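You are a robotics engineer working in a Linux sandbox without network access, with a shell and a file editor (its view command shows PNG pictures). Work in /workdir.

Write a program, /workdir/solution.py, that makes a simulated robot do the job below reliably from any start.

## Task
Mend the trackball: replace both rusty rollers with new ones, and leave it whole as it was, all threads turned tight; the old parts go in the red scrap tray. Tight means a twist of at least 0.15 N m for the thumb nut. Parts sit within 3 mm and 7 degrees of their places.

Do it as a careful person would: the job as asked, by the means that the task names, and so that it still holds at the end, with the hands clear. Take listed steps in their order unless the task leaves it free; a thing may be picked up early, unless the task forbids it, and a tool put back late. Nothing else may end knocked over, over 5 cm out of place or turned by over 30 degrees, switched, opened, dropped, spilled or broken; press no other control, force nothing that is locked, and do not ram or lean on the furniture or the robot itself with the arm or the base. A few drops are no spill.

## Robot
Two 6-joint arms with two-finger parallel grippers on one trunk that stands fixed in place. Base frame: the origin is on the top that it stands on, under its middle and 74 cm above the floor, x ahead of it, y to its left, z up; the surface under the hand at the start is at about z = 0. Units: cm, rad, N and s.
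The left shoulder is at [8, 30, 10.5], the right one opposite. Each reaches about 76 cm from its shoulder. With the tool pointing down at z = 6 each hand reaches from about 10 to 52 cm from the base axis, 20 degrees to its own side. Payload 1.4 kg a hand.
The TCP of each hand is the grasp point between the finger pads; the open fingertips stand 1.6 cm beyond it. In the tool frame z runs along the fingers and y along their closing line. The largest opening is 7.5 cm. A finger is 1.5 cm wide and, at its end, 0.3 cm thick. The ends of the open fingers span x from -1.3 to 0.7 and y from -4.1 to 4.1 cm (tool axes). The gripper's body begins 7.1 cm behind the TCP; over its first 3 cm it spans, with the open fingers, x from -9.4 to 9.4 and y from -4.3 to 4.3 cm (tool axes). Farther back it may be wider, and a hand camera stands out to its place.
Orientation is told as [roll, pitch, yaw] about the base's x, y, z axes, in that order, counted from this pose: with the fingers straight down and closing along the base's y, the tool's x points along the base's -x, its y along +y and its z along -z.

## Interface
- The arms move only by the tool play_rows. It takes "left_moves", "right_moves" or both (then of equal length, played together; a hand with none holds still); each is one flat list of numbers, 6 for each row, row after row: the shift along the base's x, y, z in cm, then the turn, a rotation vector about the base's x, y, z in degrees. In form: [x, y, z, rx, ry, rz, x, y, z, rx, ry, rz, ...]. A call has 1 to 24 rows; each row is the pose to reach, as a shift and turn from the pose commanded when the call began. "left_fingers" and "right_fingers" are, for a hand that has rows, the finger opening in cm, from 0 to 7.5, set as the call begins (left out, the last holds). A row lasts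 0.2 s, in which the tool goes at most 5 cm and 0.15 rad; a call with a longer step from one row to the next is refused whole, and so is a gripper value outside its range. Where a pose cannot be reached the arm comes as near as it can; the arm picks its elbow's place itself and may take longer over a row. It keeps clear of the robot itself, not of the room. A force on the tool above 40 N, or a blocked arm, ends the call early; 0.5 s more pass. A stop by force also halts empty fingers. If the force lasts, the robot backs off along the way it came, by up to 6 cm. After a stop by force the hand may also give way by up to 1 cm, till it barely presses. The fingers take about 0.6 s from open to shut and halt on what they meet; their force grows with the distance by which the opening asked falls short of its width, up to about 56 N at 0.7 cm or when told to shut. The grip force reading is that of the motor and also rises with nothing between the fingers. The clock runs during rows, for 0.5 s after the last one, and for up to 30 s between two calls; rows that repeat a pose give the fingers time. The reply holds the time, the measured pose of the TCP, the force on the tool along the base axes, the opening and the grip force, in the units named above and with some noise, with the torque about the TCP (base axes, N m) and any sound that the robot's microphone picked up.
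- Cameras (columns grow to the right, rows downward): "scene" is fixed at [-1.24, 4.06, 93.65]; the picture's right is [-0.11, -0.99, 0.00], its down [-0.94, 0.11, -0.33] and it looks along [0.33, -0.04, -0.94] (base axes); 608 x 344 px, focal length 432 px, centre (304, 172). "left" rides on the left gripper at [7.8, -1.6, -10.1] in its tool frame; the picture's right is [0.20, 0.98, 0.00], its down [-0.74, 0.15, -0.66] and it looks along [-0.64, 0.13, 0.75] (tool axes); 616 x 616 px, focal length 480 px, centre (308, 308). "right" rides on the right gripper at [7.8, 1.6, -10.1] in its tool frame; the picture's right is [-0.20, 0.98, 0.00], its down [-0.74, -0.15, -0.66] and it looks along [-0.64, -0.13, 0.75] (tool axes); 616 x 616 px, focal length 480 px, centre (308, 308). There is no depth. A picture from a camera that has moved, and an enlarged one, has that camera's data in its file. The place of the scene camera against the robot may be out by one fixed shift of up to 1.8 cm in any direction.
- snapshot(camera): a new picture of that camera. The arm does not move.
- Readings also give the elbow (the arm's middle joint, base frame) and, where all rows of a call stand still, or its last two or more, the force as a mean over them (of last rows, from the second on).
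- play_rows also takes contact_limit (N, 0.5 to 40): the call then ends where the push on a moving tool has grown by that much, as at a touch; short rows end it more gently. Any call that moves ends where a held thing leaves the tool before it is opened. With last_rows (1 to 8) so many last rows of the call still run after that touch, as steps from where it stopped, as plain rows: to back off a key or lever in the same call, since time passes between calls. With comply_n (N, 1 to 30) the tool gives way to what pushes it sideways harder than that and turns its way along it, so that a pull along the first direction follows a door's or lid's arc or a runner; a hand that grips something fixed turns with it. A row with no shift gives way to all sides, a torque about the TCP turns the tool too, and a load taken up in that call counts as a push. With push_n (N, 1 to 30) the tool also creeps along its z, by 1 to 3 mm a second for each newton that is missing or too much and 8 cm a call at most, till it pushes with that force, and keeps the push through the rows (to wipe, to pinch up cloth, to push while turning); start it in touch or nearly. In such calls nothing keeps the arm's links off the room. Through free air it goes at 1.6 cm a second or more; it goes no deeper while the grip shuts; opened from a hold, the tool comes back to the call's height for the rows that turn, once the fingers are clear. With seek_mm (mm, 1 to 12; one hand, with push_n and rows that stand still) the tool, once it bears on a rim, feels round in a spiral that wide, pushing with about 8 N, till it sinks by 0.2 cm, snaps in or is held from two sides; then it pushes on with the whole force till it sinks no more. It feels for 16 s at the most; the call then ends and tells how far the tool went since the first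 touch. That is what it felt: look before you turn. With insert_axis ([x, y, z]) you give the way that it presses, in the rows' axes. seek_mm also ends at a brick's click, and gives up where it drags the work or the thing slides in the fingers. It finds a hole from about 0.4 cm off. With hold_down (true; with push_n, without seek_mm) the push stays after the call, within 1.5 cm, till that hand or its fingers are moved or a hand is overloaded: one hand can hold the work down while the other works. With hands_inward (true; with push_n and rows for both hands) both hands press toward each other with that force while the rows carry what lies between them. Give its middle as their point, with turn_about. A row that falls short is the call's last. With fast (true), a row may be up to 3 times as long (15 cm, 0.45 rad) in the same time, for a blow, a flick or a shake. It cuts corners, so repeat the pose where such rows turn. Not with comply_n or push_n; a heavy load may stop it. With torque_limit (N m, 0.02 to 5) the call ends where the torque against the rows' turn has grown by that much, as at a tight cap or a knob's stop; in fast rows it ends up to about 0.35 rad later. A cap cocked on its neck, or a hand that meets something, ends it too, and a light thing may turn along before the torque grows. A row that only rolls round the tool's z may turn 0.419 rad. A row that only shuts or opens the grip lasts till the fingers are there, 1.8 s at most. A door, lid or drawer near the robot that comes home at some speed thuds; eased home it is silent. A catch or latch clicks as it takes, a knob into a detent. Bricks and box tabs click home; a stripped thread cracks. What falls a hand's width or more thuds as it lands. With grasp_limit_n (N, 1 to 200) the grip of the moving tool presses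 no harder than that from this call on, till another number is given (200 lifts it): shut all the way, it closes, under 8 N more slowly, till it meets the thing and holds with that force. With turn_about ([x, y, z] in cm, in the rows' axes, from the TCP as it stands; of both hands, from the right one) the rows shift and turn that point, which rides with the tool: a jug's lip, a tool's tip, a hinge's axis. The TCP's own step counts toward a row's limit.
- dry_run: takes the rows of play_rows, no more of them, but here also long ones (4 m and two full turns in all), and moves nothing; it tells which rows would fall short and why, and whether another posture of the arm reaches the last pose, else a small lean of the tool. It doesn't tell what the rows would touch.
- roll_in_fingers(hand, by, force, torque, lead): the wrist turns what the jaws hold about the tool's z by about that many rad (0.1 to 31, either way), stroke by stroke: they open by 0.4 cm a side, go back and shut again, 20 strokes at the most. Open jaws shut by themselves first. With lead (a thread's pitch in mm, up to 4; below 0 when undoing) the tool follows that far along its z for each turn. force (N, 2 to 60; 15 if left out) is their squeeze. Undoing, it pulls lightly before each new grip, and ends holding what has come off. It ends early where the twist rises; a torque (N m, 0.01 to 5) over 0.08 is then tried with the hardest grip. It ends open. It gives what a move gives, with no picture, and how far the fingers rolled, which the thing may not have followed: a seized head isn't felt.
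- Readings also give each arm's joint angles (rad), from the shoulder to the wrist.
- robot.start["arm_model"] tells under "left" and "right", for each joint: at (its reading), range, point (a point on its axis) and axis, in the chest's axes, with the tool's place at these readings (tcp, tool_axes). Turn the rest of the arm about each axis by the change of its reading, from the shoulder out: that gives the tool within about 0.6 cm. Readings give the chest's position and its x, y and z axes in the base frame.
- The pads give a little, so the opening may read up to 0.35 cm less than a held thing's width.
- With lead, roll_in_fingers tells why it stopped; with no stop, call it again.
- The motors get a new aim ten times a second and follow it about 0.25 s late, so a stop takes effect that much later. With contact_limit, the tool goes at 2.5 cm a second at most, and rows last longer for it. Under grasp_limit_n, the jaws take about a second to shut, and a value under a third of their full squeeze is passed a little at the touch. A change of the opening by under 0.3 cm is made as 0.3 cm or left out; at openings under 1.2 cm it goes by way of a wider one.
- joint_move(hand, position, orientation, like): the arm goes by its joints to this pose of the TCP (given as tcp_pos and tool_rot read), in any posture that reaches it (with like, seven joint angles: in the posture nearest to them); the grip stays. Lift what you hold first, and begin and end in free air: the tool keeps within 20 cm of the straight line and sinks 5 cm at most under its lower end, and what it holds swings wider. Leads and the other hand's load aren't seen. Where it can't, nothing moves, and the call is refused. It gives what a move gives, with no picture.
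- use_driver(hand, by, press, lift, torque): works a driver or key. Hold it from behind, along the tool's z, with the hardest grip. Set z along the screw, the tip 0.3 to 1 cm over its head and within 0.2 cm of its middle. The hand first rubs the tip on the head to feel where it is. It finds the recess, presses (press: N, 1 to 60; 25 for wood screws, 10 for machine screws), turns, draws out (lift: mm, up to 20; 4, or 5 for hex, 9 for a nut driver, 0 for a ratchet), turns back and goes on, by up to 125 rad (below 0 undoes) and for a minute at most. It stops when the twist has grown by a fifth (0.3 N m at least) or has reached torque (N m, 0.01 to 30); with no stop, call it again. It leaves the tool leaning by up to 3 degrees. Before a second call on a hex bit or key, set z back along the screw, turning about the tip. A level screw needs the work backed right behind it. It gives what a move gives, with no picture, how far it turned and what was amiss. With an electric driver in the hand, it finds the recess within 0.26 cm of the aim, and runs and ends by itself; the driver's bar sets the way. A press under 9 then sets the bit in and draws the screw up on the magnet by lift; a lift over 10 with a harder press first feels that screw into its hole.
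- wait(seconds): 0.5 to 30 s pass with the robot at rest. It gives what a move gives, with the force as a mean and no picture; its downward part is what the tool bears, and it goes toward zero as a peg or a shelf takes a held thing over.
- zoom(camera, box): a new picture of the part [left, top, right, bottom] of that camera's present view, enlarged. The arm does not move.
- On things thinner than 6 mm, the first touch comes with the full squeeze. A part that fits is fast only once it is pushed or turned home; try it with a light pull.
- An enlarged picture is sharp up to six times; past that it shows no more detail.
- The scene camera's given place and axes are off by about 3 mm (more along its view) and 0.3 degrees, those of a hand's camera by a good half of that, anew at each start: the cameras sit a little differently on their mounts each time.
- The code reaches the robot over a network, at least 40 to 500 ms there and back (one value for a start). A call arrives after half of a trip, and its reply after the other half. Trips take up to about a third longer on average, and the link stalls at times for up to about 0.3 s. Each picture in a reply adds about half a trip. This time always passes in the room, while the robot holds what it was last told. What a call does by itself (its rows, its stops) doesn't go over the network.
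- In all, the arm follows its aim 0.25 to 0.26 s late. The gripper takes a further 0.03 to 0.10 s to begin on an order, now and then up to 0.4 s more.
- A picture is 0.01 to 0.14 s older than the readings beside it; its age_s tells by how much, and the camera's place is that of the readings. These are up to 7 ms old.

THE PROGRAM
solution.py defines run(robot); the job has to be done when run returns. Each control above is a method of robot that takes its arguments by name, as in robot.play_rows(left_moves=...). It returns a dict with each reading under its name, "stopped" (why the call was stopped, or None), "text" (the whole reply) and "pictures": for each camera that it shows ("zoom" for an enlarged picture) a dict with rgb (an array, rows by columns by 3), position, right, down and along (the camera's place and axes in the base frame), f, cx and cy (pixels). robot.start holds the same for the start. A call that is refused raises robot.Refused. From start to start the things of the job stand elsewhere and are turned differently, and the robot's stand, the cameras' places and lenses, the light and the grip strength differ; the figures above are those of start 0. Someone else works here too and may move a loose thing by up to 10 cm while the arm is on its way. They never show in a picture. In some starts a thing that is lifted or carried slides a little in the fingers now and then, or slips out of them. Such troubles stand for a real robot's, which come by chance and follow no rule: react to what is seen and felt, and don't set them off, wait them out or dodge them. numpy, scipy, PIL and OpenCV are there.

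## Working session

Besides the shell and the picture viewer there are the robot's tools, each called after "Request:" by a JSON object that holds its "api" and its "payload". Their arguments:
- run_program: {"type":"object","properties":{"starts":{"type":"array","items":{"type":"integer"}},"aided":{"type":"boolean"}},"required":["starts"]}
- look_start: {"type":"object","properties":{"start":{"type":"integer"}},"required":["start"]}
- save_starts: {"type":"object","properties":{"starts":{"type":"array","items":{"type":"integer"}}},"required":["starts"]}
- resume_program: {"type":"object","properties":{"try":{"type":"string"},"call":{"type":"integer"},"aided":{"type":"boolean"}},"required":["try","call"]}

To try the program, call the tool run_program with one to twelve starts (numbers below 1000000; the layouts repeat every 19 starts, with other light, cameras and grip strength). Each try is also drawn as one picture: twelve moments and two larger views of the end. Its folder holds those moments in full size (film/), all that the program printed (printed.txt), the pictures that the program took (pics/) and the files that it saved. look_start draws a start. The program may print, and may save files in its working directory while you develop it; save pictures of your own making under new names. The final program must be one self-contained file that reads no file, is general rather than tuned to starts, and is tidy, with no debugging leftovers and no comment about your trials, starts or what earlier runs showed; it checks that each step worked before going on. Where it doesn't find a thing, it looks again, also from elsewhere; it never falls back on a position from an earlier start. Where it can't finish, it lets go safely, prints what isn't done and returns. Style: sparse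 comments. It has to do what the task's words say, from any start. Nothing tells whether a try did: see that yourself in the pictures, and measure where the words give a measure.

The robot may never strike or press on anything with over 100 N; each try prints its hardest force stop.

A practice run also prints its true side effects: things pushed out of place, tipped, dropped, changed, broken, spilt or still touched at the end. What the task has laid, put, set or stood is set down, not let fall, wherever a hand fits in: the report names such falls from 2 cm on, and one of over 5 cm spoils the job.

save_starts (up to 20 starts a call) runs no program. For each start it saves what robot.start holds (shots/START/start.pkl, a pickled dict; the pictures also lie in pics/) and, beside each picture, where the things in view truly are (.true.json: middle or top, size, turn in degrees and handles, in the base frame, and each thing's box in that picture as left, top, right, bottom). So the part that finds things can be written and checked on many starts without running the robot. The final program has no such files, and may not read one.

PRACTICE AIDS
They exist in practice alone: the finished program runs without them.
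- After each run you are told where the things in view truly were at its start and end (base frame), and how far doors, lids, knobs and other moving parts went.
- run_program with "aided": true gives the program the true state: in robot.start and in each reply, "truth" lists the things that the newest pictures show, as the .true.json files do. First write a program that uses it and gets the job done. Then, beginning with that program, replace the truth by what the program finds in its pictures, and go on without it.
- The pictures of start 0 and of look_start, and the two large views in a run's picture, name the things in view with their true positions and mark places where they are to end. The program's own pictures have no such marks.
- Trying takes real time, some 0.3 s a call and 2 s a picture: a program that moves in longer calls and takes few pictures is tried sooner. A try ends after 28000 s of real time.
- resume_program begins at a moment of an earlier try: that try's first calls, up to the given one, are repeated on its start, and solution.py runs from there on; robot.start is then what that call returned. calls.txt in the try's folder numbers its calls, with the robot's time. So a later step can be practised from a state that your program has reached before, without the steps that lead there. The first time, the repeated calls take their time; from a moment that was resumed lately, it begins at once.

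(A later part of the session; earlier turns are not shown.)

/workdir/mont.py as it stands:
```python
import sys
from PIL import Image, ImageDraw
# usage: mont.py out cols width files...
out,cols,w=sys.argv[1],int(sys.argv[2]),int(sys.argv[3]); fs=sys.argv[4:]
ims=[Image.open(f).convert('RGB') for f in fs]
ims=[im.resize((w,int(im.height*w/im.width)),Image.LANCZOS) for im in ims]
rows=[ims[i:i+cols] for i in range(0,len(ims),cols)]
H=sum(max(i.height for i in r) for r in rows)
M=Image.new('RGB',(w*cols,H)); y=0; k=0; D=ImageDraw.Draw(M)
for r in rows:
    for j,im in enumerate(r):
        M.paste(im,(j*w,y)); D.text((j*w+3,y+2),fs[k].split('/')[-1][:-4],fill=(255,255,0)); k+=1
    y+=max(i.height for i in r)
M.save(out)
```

```bash
cd /workdir; sed -n 960,1380p job.py
```

```text
            push = np.clip(np.where(way == np.sign(push), push + 0.7 * step, 1e-6 * way), -0.025, 0.025)
            self.send([self.limited(self.q + step + push + self.ahead(way), 0.004)])
        return gap(goal, self.tool)

    def grip(self, opening, force=200):
        self.send([self.q + self.lag.mean(0)] * 2, opening, grasp_limit_n=force)
        return self.width

    def look(self):
        view = View(self.robot.snapshot(camera=self.hand)["pictures"][self.hand])
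        self.moved_to(self.invert(view.pose @ inv(self.stated_mount), self.q, self.read))
        view.pose = self.lens
        view.free[int(0.78 * view.size[1]):] = 0
        for side in (-1, 1):
            P = finger_points(self.width, side)
            heel = np.array([(0.7, 2.3, -5), (0.7, 0, -5), (-5.5, 0, -5), (0.7, 2.3, -7), (0.7, 0, -7), (-5.5, 0, -7)])
            heel = (heel + (0, self.width / 2, 0)) * (1, side, 1)
            view.block(P[[0, 1, 3, 4, 5, 6, 7, 8]])
            view.block(np.vstack([P[[1, 2, 4, 7]], heel]))
        view.pose = self.tool @ self.lens
        return view

    def find_mount(self, picture):
        """Measures where the camera sits, from the open fingers in its picture."""
        view = View(picture)
        view.pose = self.stated_mount
        fit = Fit([view], fingers(self.width), np.eye(4), np.r_[[0.2] * 3, [0.002] * 3]).search()
        self.mount = inv(fit.pose) @ self.stated_mount

    def allow(self, shift, angle, play=False):
        """Allows that the board may have been pushed so far, or the case within its play on the board."""
        H = np.zeros((27, 3))
        H[[12, 13, 17, 24, 25, 26], [0, 1, 2] * 2] = np.outer((1, play), (shift, shift, angle)).ravel()
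        H[12:14, 2] = np.cross(Z * angle, self.base[:3, 3])[:2]
        self.doubt += H @ H.T

    def sensitivity(self, on_board):
        """How landmarks seem to shift and turn about their origin with each of the errors."""
        M, J = self.true(self.q)
        eye = (M @ self.lens)[:3, 3]
        J = lever(-M[:3, 3]) @ J
        return np.c_[-J, -J, -lever(-self.base[:3, 3]), -lever(-eye) @ np.kron(np.eye(2), M[:3, :3]),
                     np.eye(6)[:, [0, 1, 5]] * on_board]

    def sight(self, view, shape, on_board, least=0.35):
        """Fits landmarks in the view and corrects the arm and the view by them. None if they aren't seen."""
        H, guess = self.sensitivity(on_board), flat(*self.error[24:26], 0, self.error[26]) if on_board else HERE
        expected = H @ self.doubt @ H.T
        loose = expected + np.diag(np.r_[[0.05] * 3, [0.002] * 3] ** 2)
        fit = Fit([view], shape, guess, root(loose))
        if len(view.edges(shape, guess)) < 40:
            return None
        if norm(loose[:3, :3]) < 0.3 ** 2:
            fit.refine()
        if fit.quality < 0.5:
            fit = Fit([view], shape, guess, root(2 * loose)).search()
        if fit.quality < least or fit.count < 40:
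            return None
        prior = inv(fit.slack @ fit.slack.T)
        learnt = inv(fit.covariance) - prior
        noise = inv(learnt + 1e-3 * prior)
        seen = noise @ inv(fit.covariance) @ gap(fit.pose, guess)
        gain = self.doubt @ H.T @ inv(expected + noise)
        self.error += gain @ seen
        self.doubt = (np.eye(27) - gain @ H) @ self.doubt
        view.pose = self.tool @ self.lens
        return fit


# ---------------------------------------------------------------- keeping track of the bench

def grid(xs, ys):
    return np.stack(np.meshgrid(xs, ys), -1).reshape(-1, 2).astype(float)


CELLS = grid(np.arange(-14, 14.1), np.arange(-36, 36.1))
CELLS = np.c_[CELLS, np.full(len(CELLS), BOARD_Z)]
LOOKOUTS = np.array([(-14, -26), (-20, -12), (0, -14), (6, -28), (10, -4), (0, 0),
                     (8, 10), (-4, 12), (-12, -4), (-18, 4), (-12, 24), (4, 26)], float)


class Thing:
    """A part and its pose. Seated things serve as landmarks; a lost one has to be found before it is used."""

    def __init__(self, part, pose=None):
        self.part, self.pose = part, pose
        self.seated, self.lost = pose is not None, pose is None
        self.missed, self.tried, self.fallen = [], [], False

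    def seen_at(self, pose):
        self.pose, self.lost, self.seated = pose, False, False
        self.fallen = self.part is NUT and pose[2, 2] < 0.8
        for seat in self.part.seats:
            if self.part is NUT:
                seat = raised(seat, np.clip(pose[2, 3] - LID_Z, 0, THREAD))
            shift, angle = self.part.off(pose, seat)
            if shift < (0.7 if seat is BALL_REST else 0.25) and angle < 0.08:  # the ring has play against the case
                self.pose, self.seated = seat, True

    def near(self, pose, within):
        return np.dot(self.part.off(self.pose, pose), (1, 3.5)) < within

    def miss(self):
        self.lost, self.seated = True, False
        self.missed.append(self.pose[:3, 3])
        raise Mishap(f"a {self.part.name} is not where it was")

    def at(self, seat):
        return self.seated and norm(self.pose[:2, 3] - seat[:2, 3]) < 0.3


class Bench:
    """What is known of the things, the looks that keep it true, and safe ways for the arms between them."""

    def __init__(self, robot):
        self.robot, self.arms = robot, []
        self.arms += [Arm(robot, hand, self.arms) for hand in HANDS]
        self.arm = self.load = self.held = None
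        self.clutter = np.full(len(CELLS), 0.3)
        self.cover, self.ball, self.tray = Thing(COVER, HERE), Thing(BALL, BALL_SEAT), Thing(TRAY)
        self.nuts, self.rusty = [Thing(NUT, M) for M in STUDS], [Thing(RUSTY, M) for M in SEATS]
        self.new = [Thing(NEW), Thing(NEW)]
        self.things = [self.cover, self.ball, self.tray] + self.nuts + self.rusty + self.new

    def case(self, but=None):
        """The base and what is seated in it."""
        things = [t for t in self.things if t.seated and t is not but and not t.at(BALL_REST)
                  and not (self.cover.seated and t.part in (NEW, RUSTY))]
        return [(BASE, HERE)] + ([] if self.cover.seated else INSIDE) + [(t.part.shape, t.pose) for t in things]

    def loose(self, but=None):
        things = [t for t in self.things if t is not but and not t.lost and (not t.seated or t.at(BALL_REST))]
        return [(t.part.shape, t.pose) for t in things] + ([] if self.cover.seated else [IDLER])

    def shapes(self, but=None):
        return AROUND + self.case(but) + self.loose(but)

    def height(self, P, but=None):
        """The height of what a loose thing would lie on."""
        z = np.where(np.abs(P[:, :2]).max(1) < HALF, FLOOR_Z, ground(P))
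        for thing, half, top in ((self.tray, (7.3, 4.85), TRAY_FLOOR), (self.cover, (HALF, HALF), LID_Z)):
            if not thing.lost and thing not in (self.load, but):
                z[np.all(np.abs(apply(inv(thing.pose), P)[:, :2]) < half, 1)] = thing.pose[2, 3] + top
        return z

    def resting(self, thing, pose):
        return thing.part.levelled(pose, self.height(pose[None, :3, 3], thing)[0])

    def nearest(self, point):
        return min(self.arms, key=lambda arm: norm(arm.shoulder[:2] - point))

    def idle_hand(self, arm):
        other = self.arms[arm is self.arms[0]]
        return other.true(other.parked)[0]

    def apart(self, arm, P):
        """Whether a hand at these points keeps well away from the other one."""
        return norm(P[..., :2] - self.idle_hand(arm)[:2, 3], axis=-1) > 20

    def room(self, arm, but, P):
        """How far points are from all that an arm must not touch."""
        group = Group(self.shapes(but) + [(HAND, self.idle_hand(arm)), LEAFLET, WALL, (TRUNK, arm.stand)])
        return np.minimum(group.distance(P.reshape(-1, 3)).reshape(P.shape[:-1]), P[..., 2])

    def travel(self, goal, opening=None):
        """Takes the working arm to joint angles, no higher than it must."""
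        arm, best = self.arm, None
        points = hand_points(arm.width, opening or arm.width)
        if self.load:
            points = np.vstack([points, apply(self.held, self.load.part.shape.skin)])
        for height in np.arange(min(arm.tool[2, 3], arm.true(goal)[0][2, 3]), 19, 1.5):
            level = [arm.lifted(q, height) for q in [arm.q] + blend(arm.q, goal)]
            path = blend(arm.q, level[0], 0.04) + level + level[-1:] + blend(level[-1], goal, 0.04)
            room = self.room(arm, self.load, np.array([apply(arm.true(q)[0], points) for q in level])).min(1)
            room = np.minimum(room, [arm.elbow_room(q) for q in level])
            cost = np.sum(np.maximum(1.6 - room, 0) ** 2) + 0.1 * height
            if best is None or cost < best[0]:
                best = cost, path
            if room.min() > 1.6:
                break
        if not arm.follow(best[1], opening=opening):
            raise Mishap("the arm was stopped on its way")

    def rest(self):
        if self.arm and np.abs(self.arm.q - self.arm.parked).max() > 0.1:
            self.travel(self.arm.parked)

    def use(self, arm):
        if arm is not self.arm:
            self.rest()
            self.arm = arm
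        if not arm.calibrated:
            for twist in (0, 0.8, -0.8):
                self.peer((0, 0), twist, 14 if twist else 16, needed=True)
            arm.calibrated = True

    def hover(self, point, twist, height):
        """Takes the hand to where its camera looks down on a place. False if it can't get there."""
        arm = self.arm
        out, opening = arm.outward(point), arm.width if self.load else 7.5
        for offset in grid((-3, -6, -9, 0, 3), (0, 5, -5)):
            goal = arm.upright(apply(flat(*point, 0, out), (*offset, height)), out + twist)
            if goal is None or not self.apart(arm, goal[:3, 3]):
                continue
            if self.room(arm, self.load, apply(goal, hand_points(arm.width, opening))).min() > 2.5:
                self.travel(arm.solve(goal))
                if arm.width < opening - 1:
                    arm.grip(opening)
                return True
        return False

    def peer(self, point, twist=0.0, height=13, needed=False):
        return self.look(needed=needed) if self.hover(point, twist, height) else None

    def look(self, but=None, needed=False):
        """A hand picture, whose landmarks correct the arm; its screens are all things but one."""
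        arm = self.arm
        view, case = arm.look(), self.case(but)
        if self.load:
            self.load.pose = arm.tool @ self.held
        others = self.loose() + ([(but.part.shape, but.pose)] if but and but.seated else [])
        view.screens = Group(others + AROUND)
        if not arm.sight(view, Group(case), False) and needed and len(view.edges(Group(case), HERE)) > 100:
            arm.allow(1.5, 0.05)
            if not arm.sight(view, Group(case), False, 0.45):
                for each in self.arms:
                    each.allow(3, 0.08)
                    each.calibrated = False
                raise Mishap("the trackball was not where it had been")
        view.screens = Group(others + case)
        arm.sight(view, Group(AROUND), True)
        if self.load:
            self.load.pose = arm.tool @ self.held
        self.note_clutter(view)
        view.screens = Group(self.shapes(but))
        return view

    def note_clutter(self, view):
        view.screens = Group(self.shapes())
        seen = view.sees(CELLS + 0.05 * Z) & (norm(CELLS - view.pose[:3, 3], axis=1) < view.f / 12)
        self.clutter[seen] += 0.6 * (1 - view.share("bare", CELLS[seen, None]) - self.clutter[seen])

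    def find_board(self):
        """Looks down on the bench with either hand till the trackball shows."""
        for arm in self.arms:
            self.rest()
            self.arm = arm
            for x, y in ((33, 3), (33, 16), (33, -10), (22, 3)):
                for each in self.arms:
                    each.base = flat(-x, -y)
                if not self.hover((0, 0), 0, 18):
                    continue
                fits = detect(arm.look(), WHOLE, lambda P: np.zeros(len(P)), lambda P: norm(P[:, :2], axis=1) < 14)
                if fits:
                    pose = max(fits, key=lambda fit: fit.quality).pose
                    arm.base = inv(flat(*pose[:2, 3], 0, heading(pose[:3, 0]))) @ arm.base
                    self.use(arm)
                    for each in self.arms:
                        each.base = each.base if each is arm else arm.stand
                    return
        raise Mishap("the trackball is not to be seen")

    def scene_views(self):
        """Enlarged pictures of the bench from the scene camera, lined up on the trackball, less the arms."""
        whole, views = View(self.robot.start["pictures"]["scene"]), []
        whole.pose = self.arm.stand @ whole.pose
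        for centre in grid((-26, -4, 18), (6, -13, -32))[:, ::-1]:
            uv = whole.project(np.c_[centre + 13 * grid((-1, 1), (-1, 1)), [2] * 4])
            corners = np.r_[np.clip(uv.min(0), 0, whole.size - 20), np.clip(uv.max(0), 20, whole.size)]
            view = View(self.robot.zoom(camera="scene", box=[int(c) for c in corners])["pictures"]["zoom"])
            view.pose, view.screens = self.arm.stand @ view.pose, Group(self.loose())
            for arm in self.arms:
                joints = arm.joints(arm.q)
                for link in zip(joints, joints[1:]):
                    view.block(np.vstack([joint + LINK.skin() for joint in link]), 1)
                for solid in HAND.solids:
                    view.block(apply(arm.tool, solid.skin()), 1)
            views.append(view)
        fit = Fit(views, Group(AROUND + self.case()), HERE, np.r_[1.5, 1.5, 1.0, 0.005, 0.005, 0.03]).search()
        for view in views:
            view.pose = inv(fit.pose) @ view.pose
            self.note_clutter(view)
        return views

    def outlooks(self, near):
        """Pictures in which to search: near a place, from the scene camera, then where the board isn't seen bare."""
        if near is not None:
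            for twist in (0, 1.3, -1.3):
                yield self.peer(near, twist)
        self.rest()
        yield from self.scene_views()
        for twist in (0, 1.4, -1.4):
            points = list(LOOKOUTS)
            while points:
                point = points.pop(np.argmax([self.clutter[norm(CELLS[:, :2] - p, axis=1) < 9].mean() for p in points]))
                if not self.load:
                    self.use(self.nearest(point))
                yield self.peer(point, twist)

    def spot(self, view, thing):
        """The best fit of a thing anywhere in a view, other than where something else is."""
        part, eye = thing.part, view.pose[:3, 3]
        discs = [apply(t.pose, t.part.key) - eye for t in self.new + self.rusty if part is NUT and not t.lost]

        def allowed(P):
            off_trunk = norm(P[:, :2] - self.arm.stand[:2, 3], axis=1) > 6
            return np.all(np.abs(P[:, :2] + (12, 0)) < (29, 44), 1) & off_trunk

        def stands_alone(fit):
            sunk = np.mean(view.screens.distance(apply(fit.pose, part.shape.skin)) < -0.8 * part.grain)
            ray = unit(apply(fit.pose, part.key) - eye)  # a roller's disc looks much like a nut
            return (part is COVER or sunk < 0.1) and all(norm(np.cross(ray, disc)) > 1 for disc in discs)

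        view.screens = Group(self.shapes(thing) + [LEAFLET])
        fits = detect(view, part, lambda P: self.height(P, thing), allowed)
        return self.likeliest(thing, [f for f in fits if f.quality > 0.5 and f.share > 0.4 and stands_alone(f)])

    def trust(self, thing, fit):
        """How far a fit is to be believed: less if little of it shows, if it can't lie so, or where it was missed."""
        shift, tilt = thing.part.off(fit.pose, self.resting(thing, fit.pose))
        missed = sum(norm(fit.pose[:3, 3] - p) < 1.5 for p in thing.missed)
        odd = 0.25 * max(tilt - 0.3, 0) + 0.15 * np.clip(shift - 0.5, 0, 1)
        return fit.weakest * min(fit.share / 0.7, 1) ** 0.3 - 0.06 * missed - odd

    def likeliest(self, thing, fits):
        twins = [t.pose[:3, 3] for t in self.things if t.part is thing.part and t is not thing and not t.lost]
        fits = [fit for fit in fits if fit and all(norm(fit.pose[:3, 3] - p) > 2 for p in twins)]
        return max(fits, key=lambda fit: self.trust(thing, fit), default=None)

    def hunt(self, *things):
        """Searches for those of the things that are lost; the longer it takes, the less sure a find need be."""
        finds = {thing: [] for thing in things if thing.lost}
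        if not finds:
            return
        last = next(iter(finds)).pose
        for count, view in enumerate(self.outlooks(None if last is None else last[:2, 3])):
            for thing in list(finds):
                finds[thing].append(view and self.spot(view, thing))
                best = self.likeliest(thing, finds[thing])
                if best and self.trust(thing, best) > 0.56 - 0.008 * count:
                    thing.seen_at(best.pose)
                    del finds[thing]
            if not finds:
                return
        raise Mishap(f"a {next(iter(finds)).part.name} is not to be found")

    def find(self, *things):
        for thing in things:
            if thing.lost:
                self.inspect(thing)

    def inspect(self, thing):
        """Measures a thing from close by, and from other sides till two measures agree."""
        self.hunt(thing)
        if not self.load:
            self.use(self.nearest(thing.pose[:2, 3]))
        for height, twist in ((10, 0), (10, 1), (10, -1), (14, 0), (14, 1), (14, -1)):
            if self.hover(thing.pose[:2, 3], twist, height) and self.confirm(thing):
                return
        if not self.confirm(thing):
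            thing.miss()

    def confirm(self, thing):
        before, fit = thing.pose, self.locate(thing)
        return fit and fit.share > 0.45 and thing.near(before, 1.6)

    def locate(self, thing, needed=False):
        """Measures a thing's pose from where the hand is. None if it is hidden from there."""
        part, guess = thing.part, thing.pose
        view = self.look(thing, needed)
        turns = np.array([0.2, 0.2, 0.3]) / (1 + 5 * part.grain)
        fit = match(view, part, guess, part.slack(guess, (0.35, 0.35, 0.25), turns))
        if not fit and view.shown(part.shape, guess) < 0.35:
            return None
        if not fit or fit.quality < 0.5:
            other = self.spot(view, thing)
            fit = other if other and self.trust(thing, other) > 0.46 else fit
        if not fit:
            thing.miss()
        if part is NUT:
            # only its hub tells which way up a nut is
            other = match(view, NUT, fit.pose @ OVERTURNED, NUT.slack(fit.pose, [0.2] * 3, [0.05] * 3))
            if other and other.count * (other.quality - 0.3) > fit.count * (fit.quality - 0.3) + 4:
                fit = other
        thing.seen_at(fit.pose)
        if thing.seated:
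            self.arm.sight(view, Group([(part.shape, thing.pose)]), thing.at(BALL_REST))
        else:
            level = self.resting(thing, fit.pose)
            shift, angle = part.off(fit.pose, level)
            if shift < 0.3 and angle < 0.07:
                slack = part.slack(level, (0.2, 0.2, 0.08), (0.012, 0.012, 0.1))
                thing.pose = Fit([view], part.shape, level, slack).refine((3, 2, 2)).pose
        return fit

    def check_load(self):
        """Measures how the load sits in the hand."""
        arm, thing = self.arm, self.load
        part, view = thing.part, self.look()
        view.screens = Group([])
        slack = part.slack(thing.pose, (0.1, 0.04, 0.1), (0.015, 0.03, 0.015), arm.tool[:3, :3])
        still = match(view, part, thing.pose, slack, 0.3, 0.48, wide=False)
        slid = match(view, part, thing.pose, 4 * slack, 0.3, 0.55)
        fit = slid if slid and (not still or slid.quality > still.quality + 0.04) else still
        if not fit or arm.width < 0.6 * part.width:
            raise Mishap(f"a {part.name} is not properly in the hand")
        thing.pose, self.held = fit.pose, inv(arm.tool) @ fit.pose


# ---------------------------------------------------------------- the job

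class Job(Bench):
    """The steps of the repair. Each starts from what is known, so it can be begun again after a mishap."""

    def stance(self, arm, thing, held, places):
        """The best of the (cost, pose) places for a thing so held, as (cost, pose, spin), or None."""
        part = thing.part
        options = [(cost, pose, spin) for cost, pose in places for spin in part.spins]
        tools = np.array([pose @ spin for _, pose, spin in options]) @ inv(held)
        out = tools[:, :2, 3] - arm.shoulder[:2]
        twist = np.abs(wrap(facing(tools.transpose(1, 2, 0)) - heading(out.T)))
```

```bash
cd /workdir; P=runs/055_start307/pics; python mont.py v/a.png 4 380 $P/044_right.png $P/050_right.png $P/058_right.png $P/064_right.png $P/071_right.png $P/078_right.png $P/084_right.png $P/085_right.png $P/090_right.png $P/092_right.png $P/094_right.png $P/105_right.png $P/108_right.png $P/113_right.png $P/117_left.png $P/121_left.png; cat $P/084_right.json; ls $P | grep -v png | head -5
```

```text
{"position": [36.25, 5.85, 17.04], "right": [0.8689, 0.4946, 0.0163], "down": [0.3047, -0.5609, 0.7698], "along": [0.3899, -0.6639, -0.6381], "f": 479.9, "cx": 308.0, "cy": 308.0, "age_s": 0.115}000_left.json
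000_right.json
000_scene.json
005_left.json
007_left.json
```

View /workdir/v/a.png

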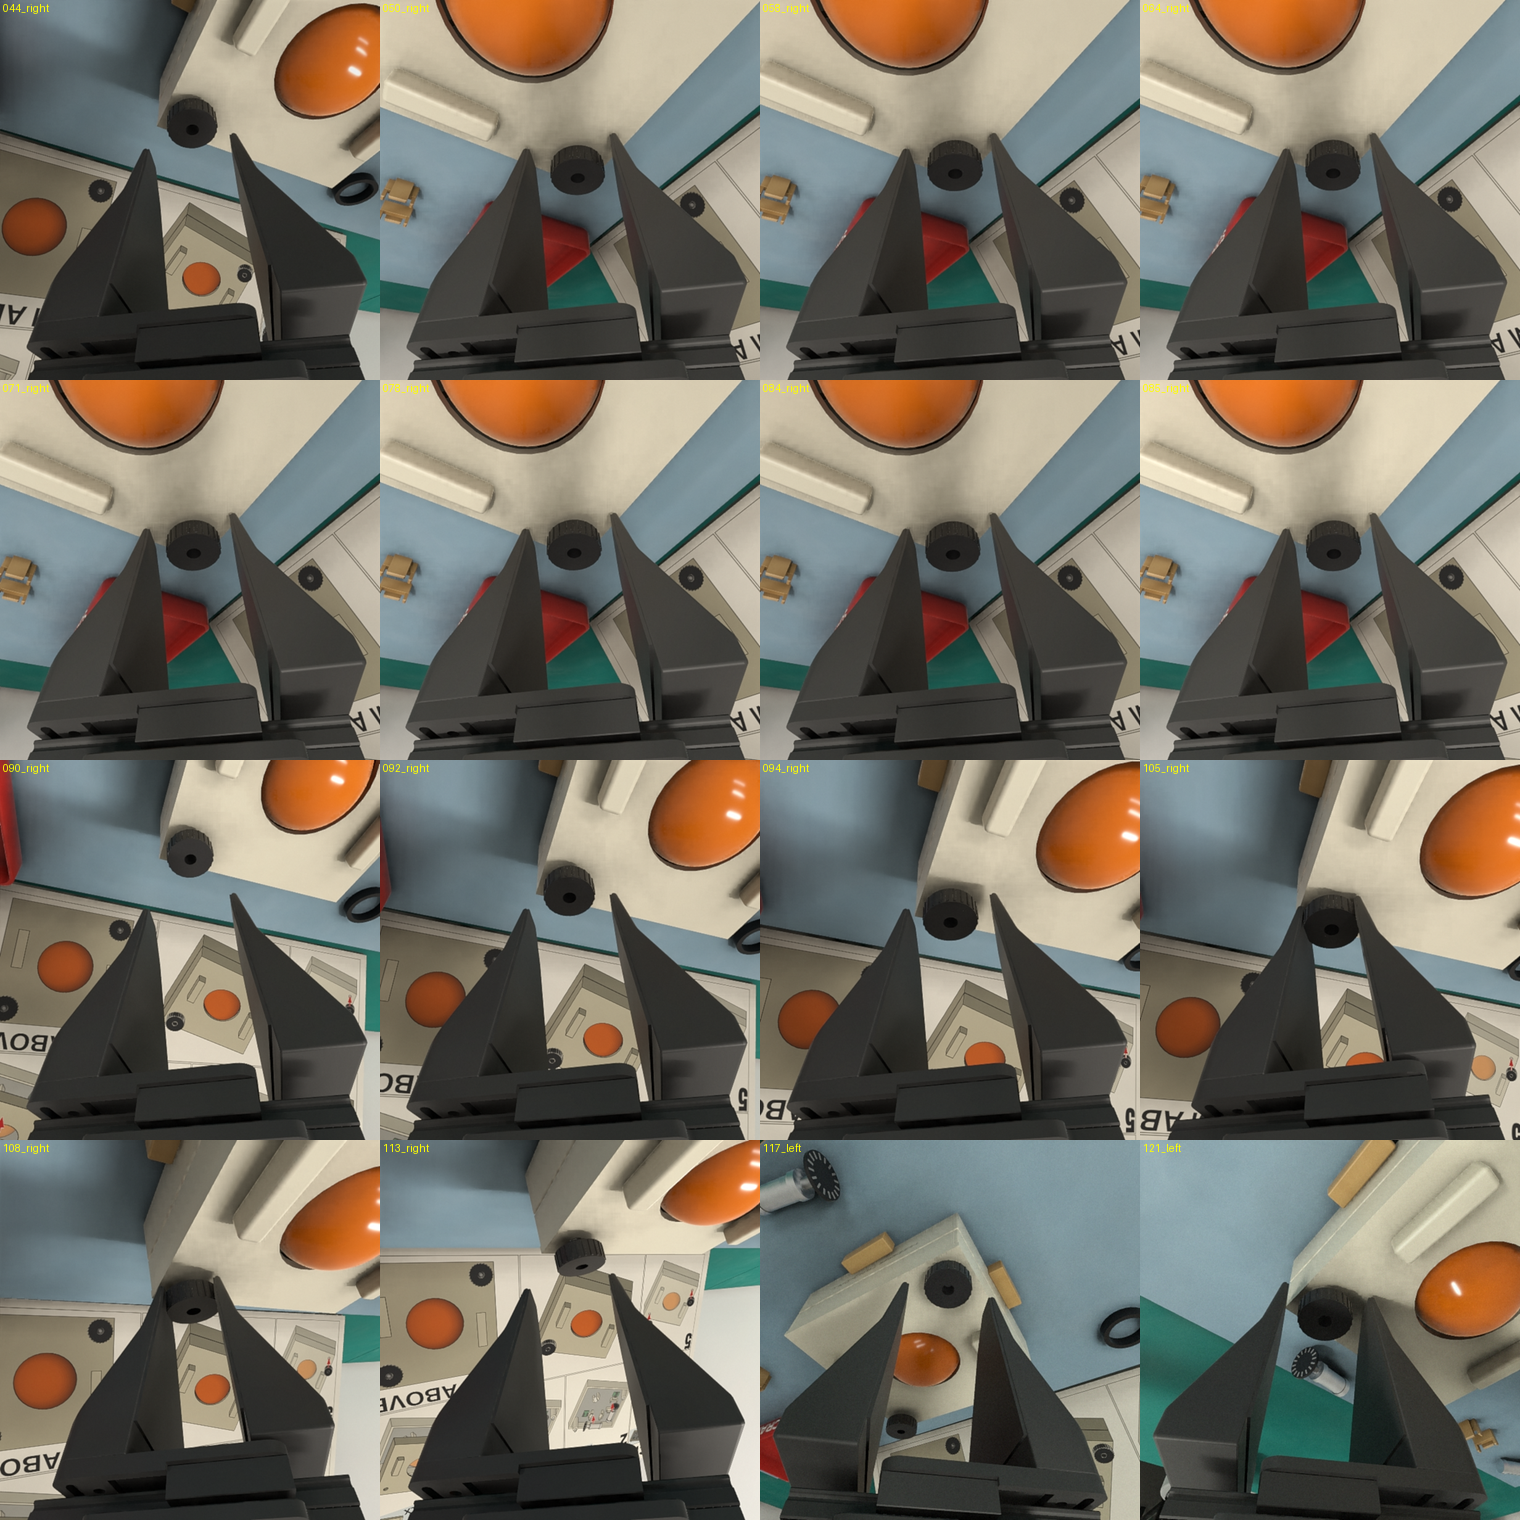

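```bash
cd /workdir; P=runs/055_start300/pics; grep snapshot runs/055_start300/calls.txt | tail -60 | tr '\n' ';'; echo; ls $P | grep png | tail -60 | tr '\n' ' '
```

```text
557 763.2 s snapshot;568 777.2 s snapshot;577 785.0 s snapshot;579 790.8 s snapshot;582 793.8 s snapshot;585 796.8 s snapshot;596 806.2 s snapshot;599 814.5 s snapshot;601 816.3 s snapshot;606 820.3 s snapshot;619 835.5 s snapshot;626 847.0 s snapshot;631 852.3 s snapshot;635 859.5 s snapshot;640 867.4 s snapshot;644 874.4 s snapshot;649 882.1 s snapshot;654 890.2 s snapshot;660 898.6 s snapshot;665 906.5 s snapshot;676 931.0 s snapshot;687 944.1 s snapshot;696 951.9 s snapshot;697 952.4 s snapshot;701 959.0 s snapshot;704 962.4 s snapshot;707 965.0 s snapshot;717 973.9 s snapshot;718 974.6 s snapshot;720 977.5 s snapshot;728 990.7 s snapshot;730 997.5 s snapshot;732 1005.6 s snapshot;745 1027.8 s snapshot;747 1033.1 s snapshot;752 1043.5 s snapshot;754 1050.7 s snapshot;756 1059.8 s snapshot;768 1087.5 s snapshot;771 1095.2 s snapshot;773 1098.9 s snapshot;775 1102.5 s snapshot;777 1111.5 s snapshot;782 1116.7 s snapshot;787 1121.8 s snapshot;797 1131.3 s snapshot;800 1139.7 s snapshot;804 1146.3 s snapshot;809 1155.6 s snapshot;811 1162.3 s snapshot;814 1175.9 s snapshot;826 1197.6 s snapshot;829 1205.0 s snapshot;831 1211.9 s snapshot;833 1221.0 s snapshot;845 1245.0 s snapshot;848 1252.3 s snapshot;850 1259.0 s snapshot;852 1268.2 s snapshot;864 1290.5 s snapshot;
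806_right.png 808_right.png 810_zoom.png 811_zoom.png 812_zoom.png 813_zoom.png 814_zoom.png 815_zoom.png 816_zoom.png 817_zoom.png 818_zoom.png 820_left.png 823_left.png 825_left.png 827_left.png 830_left.png 835_left.png 840_left.png 850_left.png 853_left.png 857_left.png 862_left.png 864_left.png 868_left.png 870_zoom.png 871_zoom.png 872_zoom.png 873_zoom.png 874_zoom.png 875_zoom.png 876_zoom.png 877_zoom.png 878_zoom.png 880_left.png 883_left.png 885_left.png 887_left.png 889_zoom.png 890_zoom.png 891_zoom.png 892_zoom.png 893_zoom.png 894_zoom.png 895_zoom.png 896_zoom.png 897_zoom.png 900_left.png 903_left.png 905_left.png 907_left.png 909_zoom.png 910_zoom.png 911_zoom.png 912_zoom.png 913_zoom.png 914_zoom.png 915_zoom.png 916_zoom.png 917_zoom.png 919_left.png 
```

```bash
cd /workdir; P=runs/055_start300/pics; F=$(ls $P/*.png | grep -v zoom | awk -F'[/_]' '$(NF-1)>=700 && $(NF-1)<=790' | tail -20); echo $F | tr ' ' '\n' | xargs -n1 basename | tr '\n' ' '; python mont.py v/a.png 5 330 $F; sed -n 664,722p runs/055_start300/calls.txt | tr '\n' ';'
```

```text
702_left.png 709_left.png 714_left.png 725_left.png 737_left.png 746_left.png 747_left.png 751_left.png 754_left.png 757_left.png 767_left.png 768_left.png 770_left.png 778_left.png 781_left.png 783_left.png 664 906.5 s play_rows;665 906.5 s snapshot;666 907.6 s play_rows;667 908.6 s play_rows;668 918.0 s play_rows;669 923.8 s play_rows;670 924.5 s play_rows;671 925.3 s play_rows;672 926.1 s play_rows;673 926.9 s play_rows;674 927.8 s play_rows;675 930.9 s play_rows;676 931.0 s snapshot;677 932.0 s play_rows;678 932.8 s play_rows;679 933.8 s play_rows;680 938.7 s play_rows;681 939.5 s play_rows;682 940.2 s play_rows;683 941.0 s play_rows;684 941.9 s play_rows;685 942.9 s play_rows;686 944.0 s play_rows;687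 944.1 s snapshot;688 945.2 s play_rows;689 945.9 s play_rows;690 946.9 s play_rows;691 947.7 s play_rows;692 948.5 s play_rows;693 949.4 s play_rows;694 950.4 s play_rows;695 951.9 s play_rows;696 951.9 s snapshot;697 952.4 s snapshot;698 954.1 s play_rows;699 955.3 s play_rows;700 959.0 s play_rows;701 959.0 s snapshot;702 961.5 s play_rows;703 962.3 s play_rows;704 962.4 s snapshot;705 964.2 s play_rows;706 965.0 s play_rows;707 965.0 s snapshot;708 966.5 s play_rows;709 967.3 s play_rows;710 968.0 s play_rows;711 968.8 s play_rows;712 969.6 s play_rows;713 970.4 s play_rows;714 971.3 s play_rows;715 972.5 s play_rows;716 973.7 s play_rows;717 973.9 s snapshot;718 974.6 s snapshot;719 976.4 s play_rows;720 977.5 s snapshot;721 979.2 s play_rows;722 983.1 s play_rows;
```

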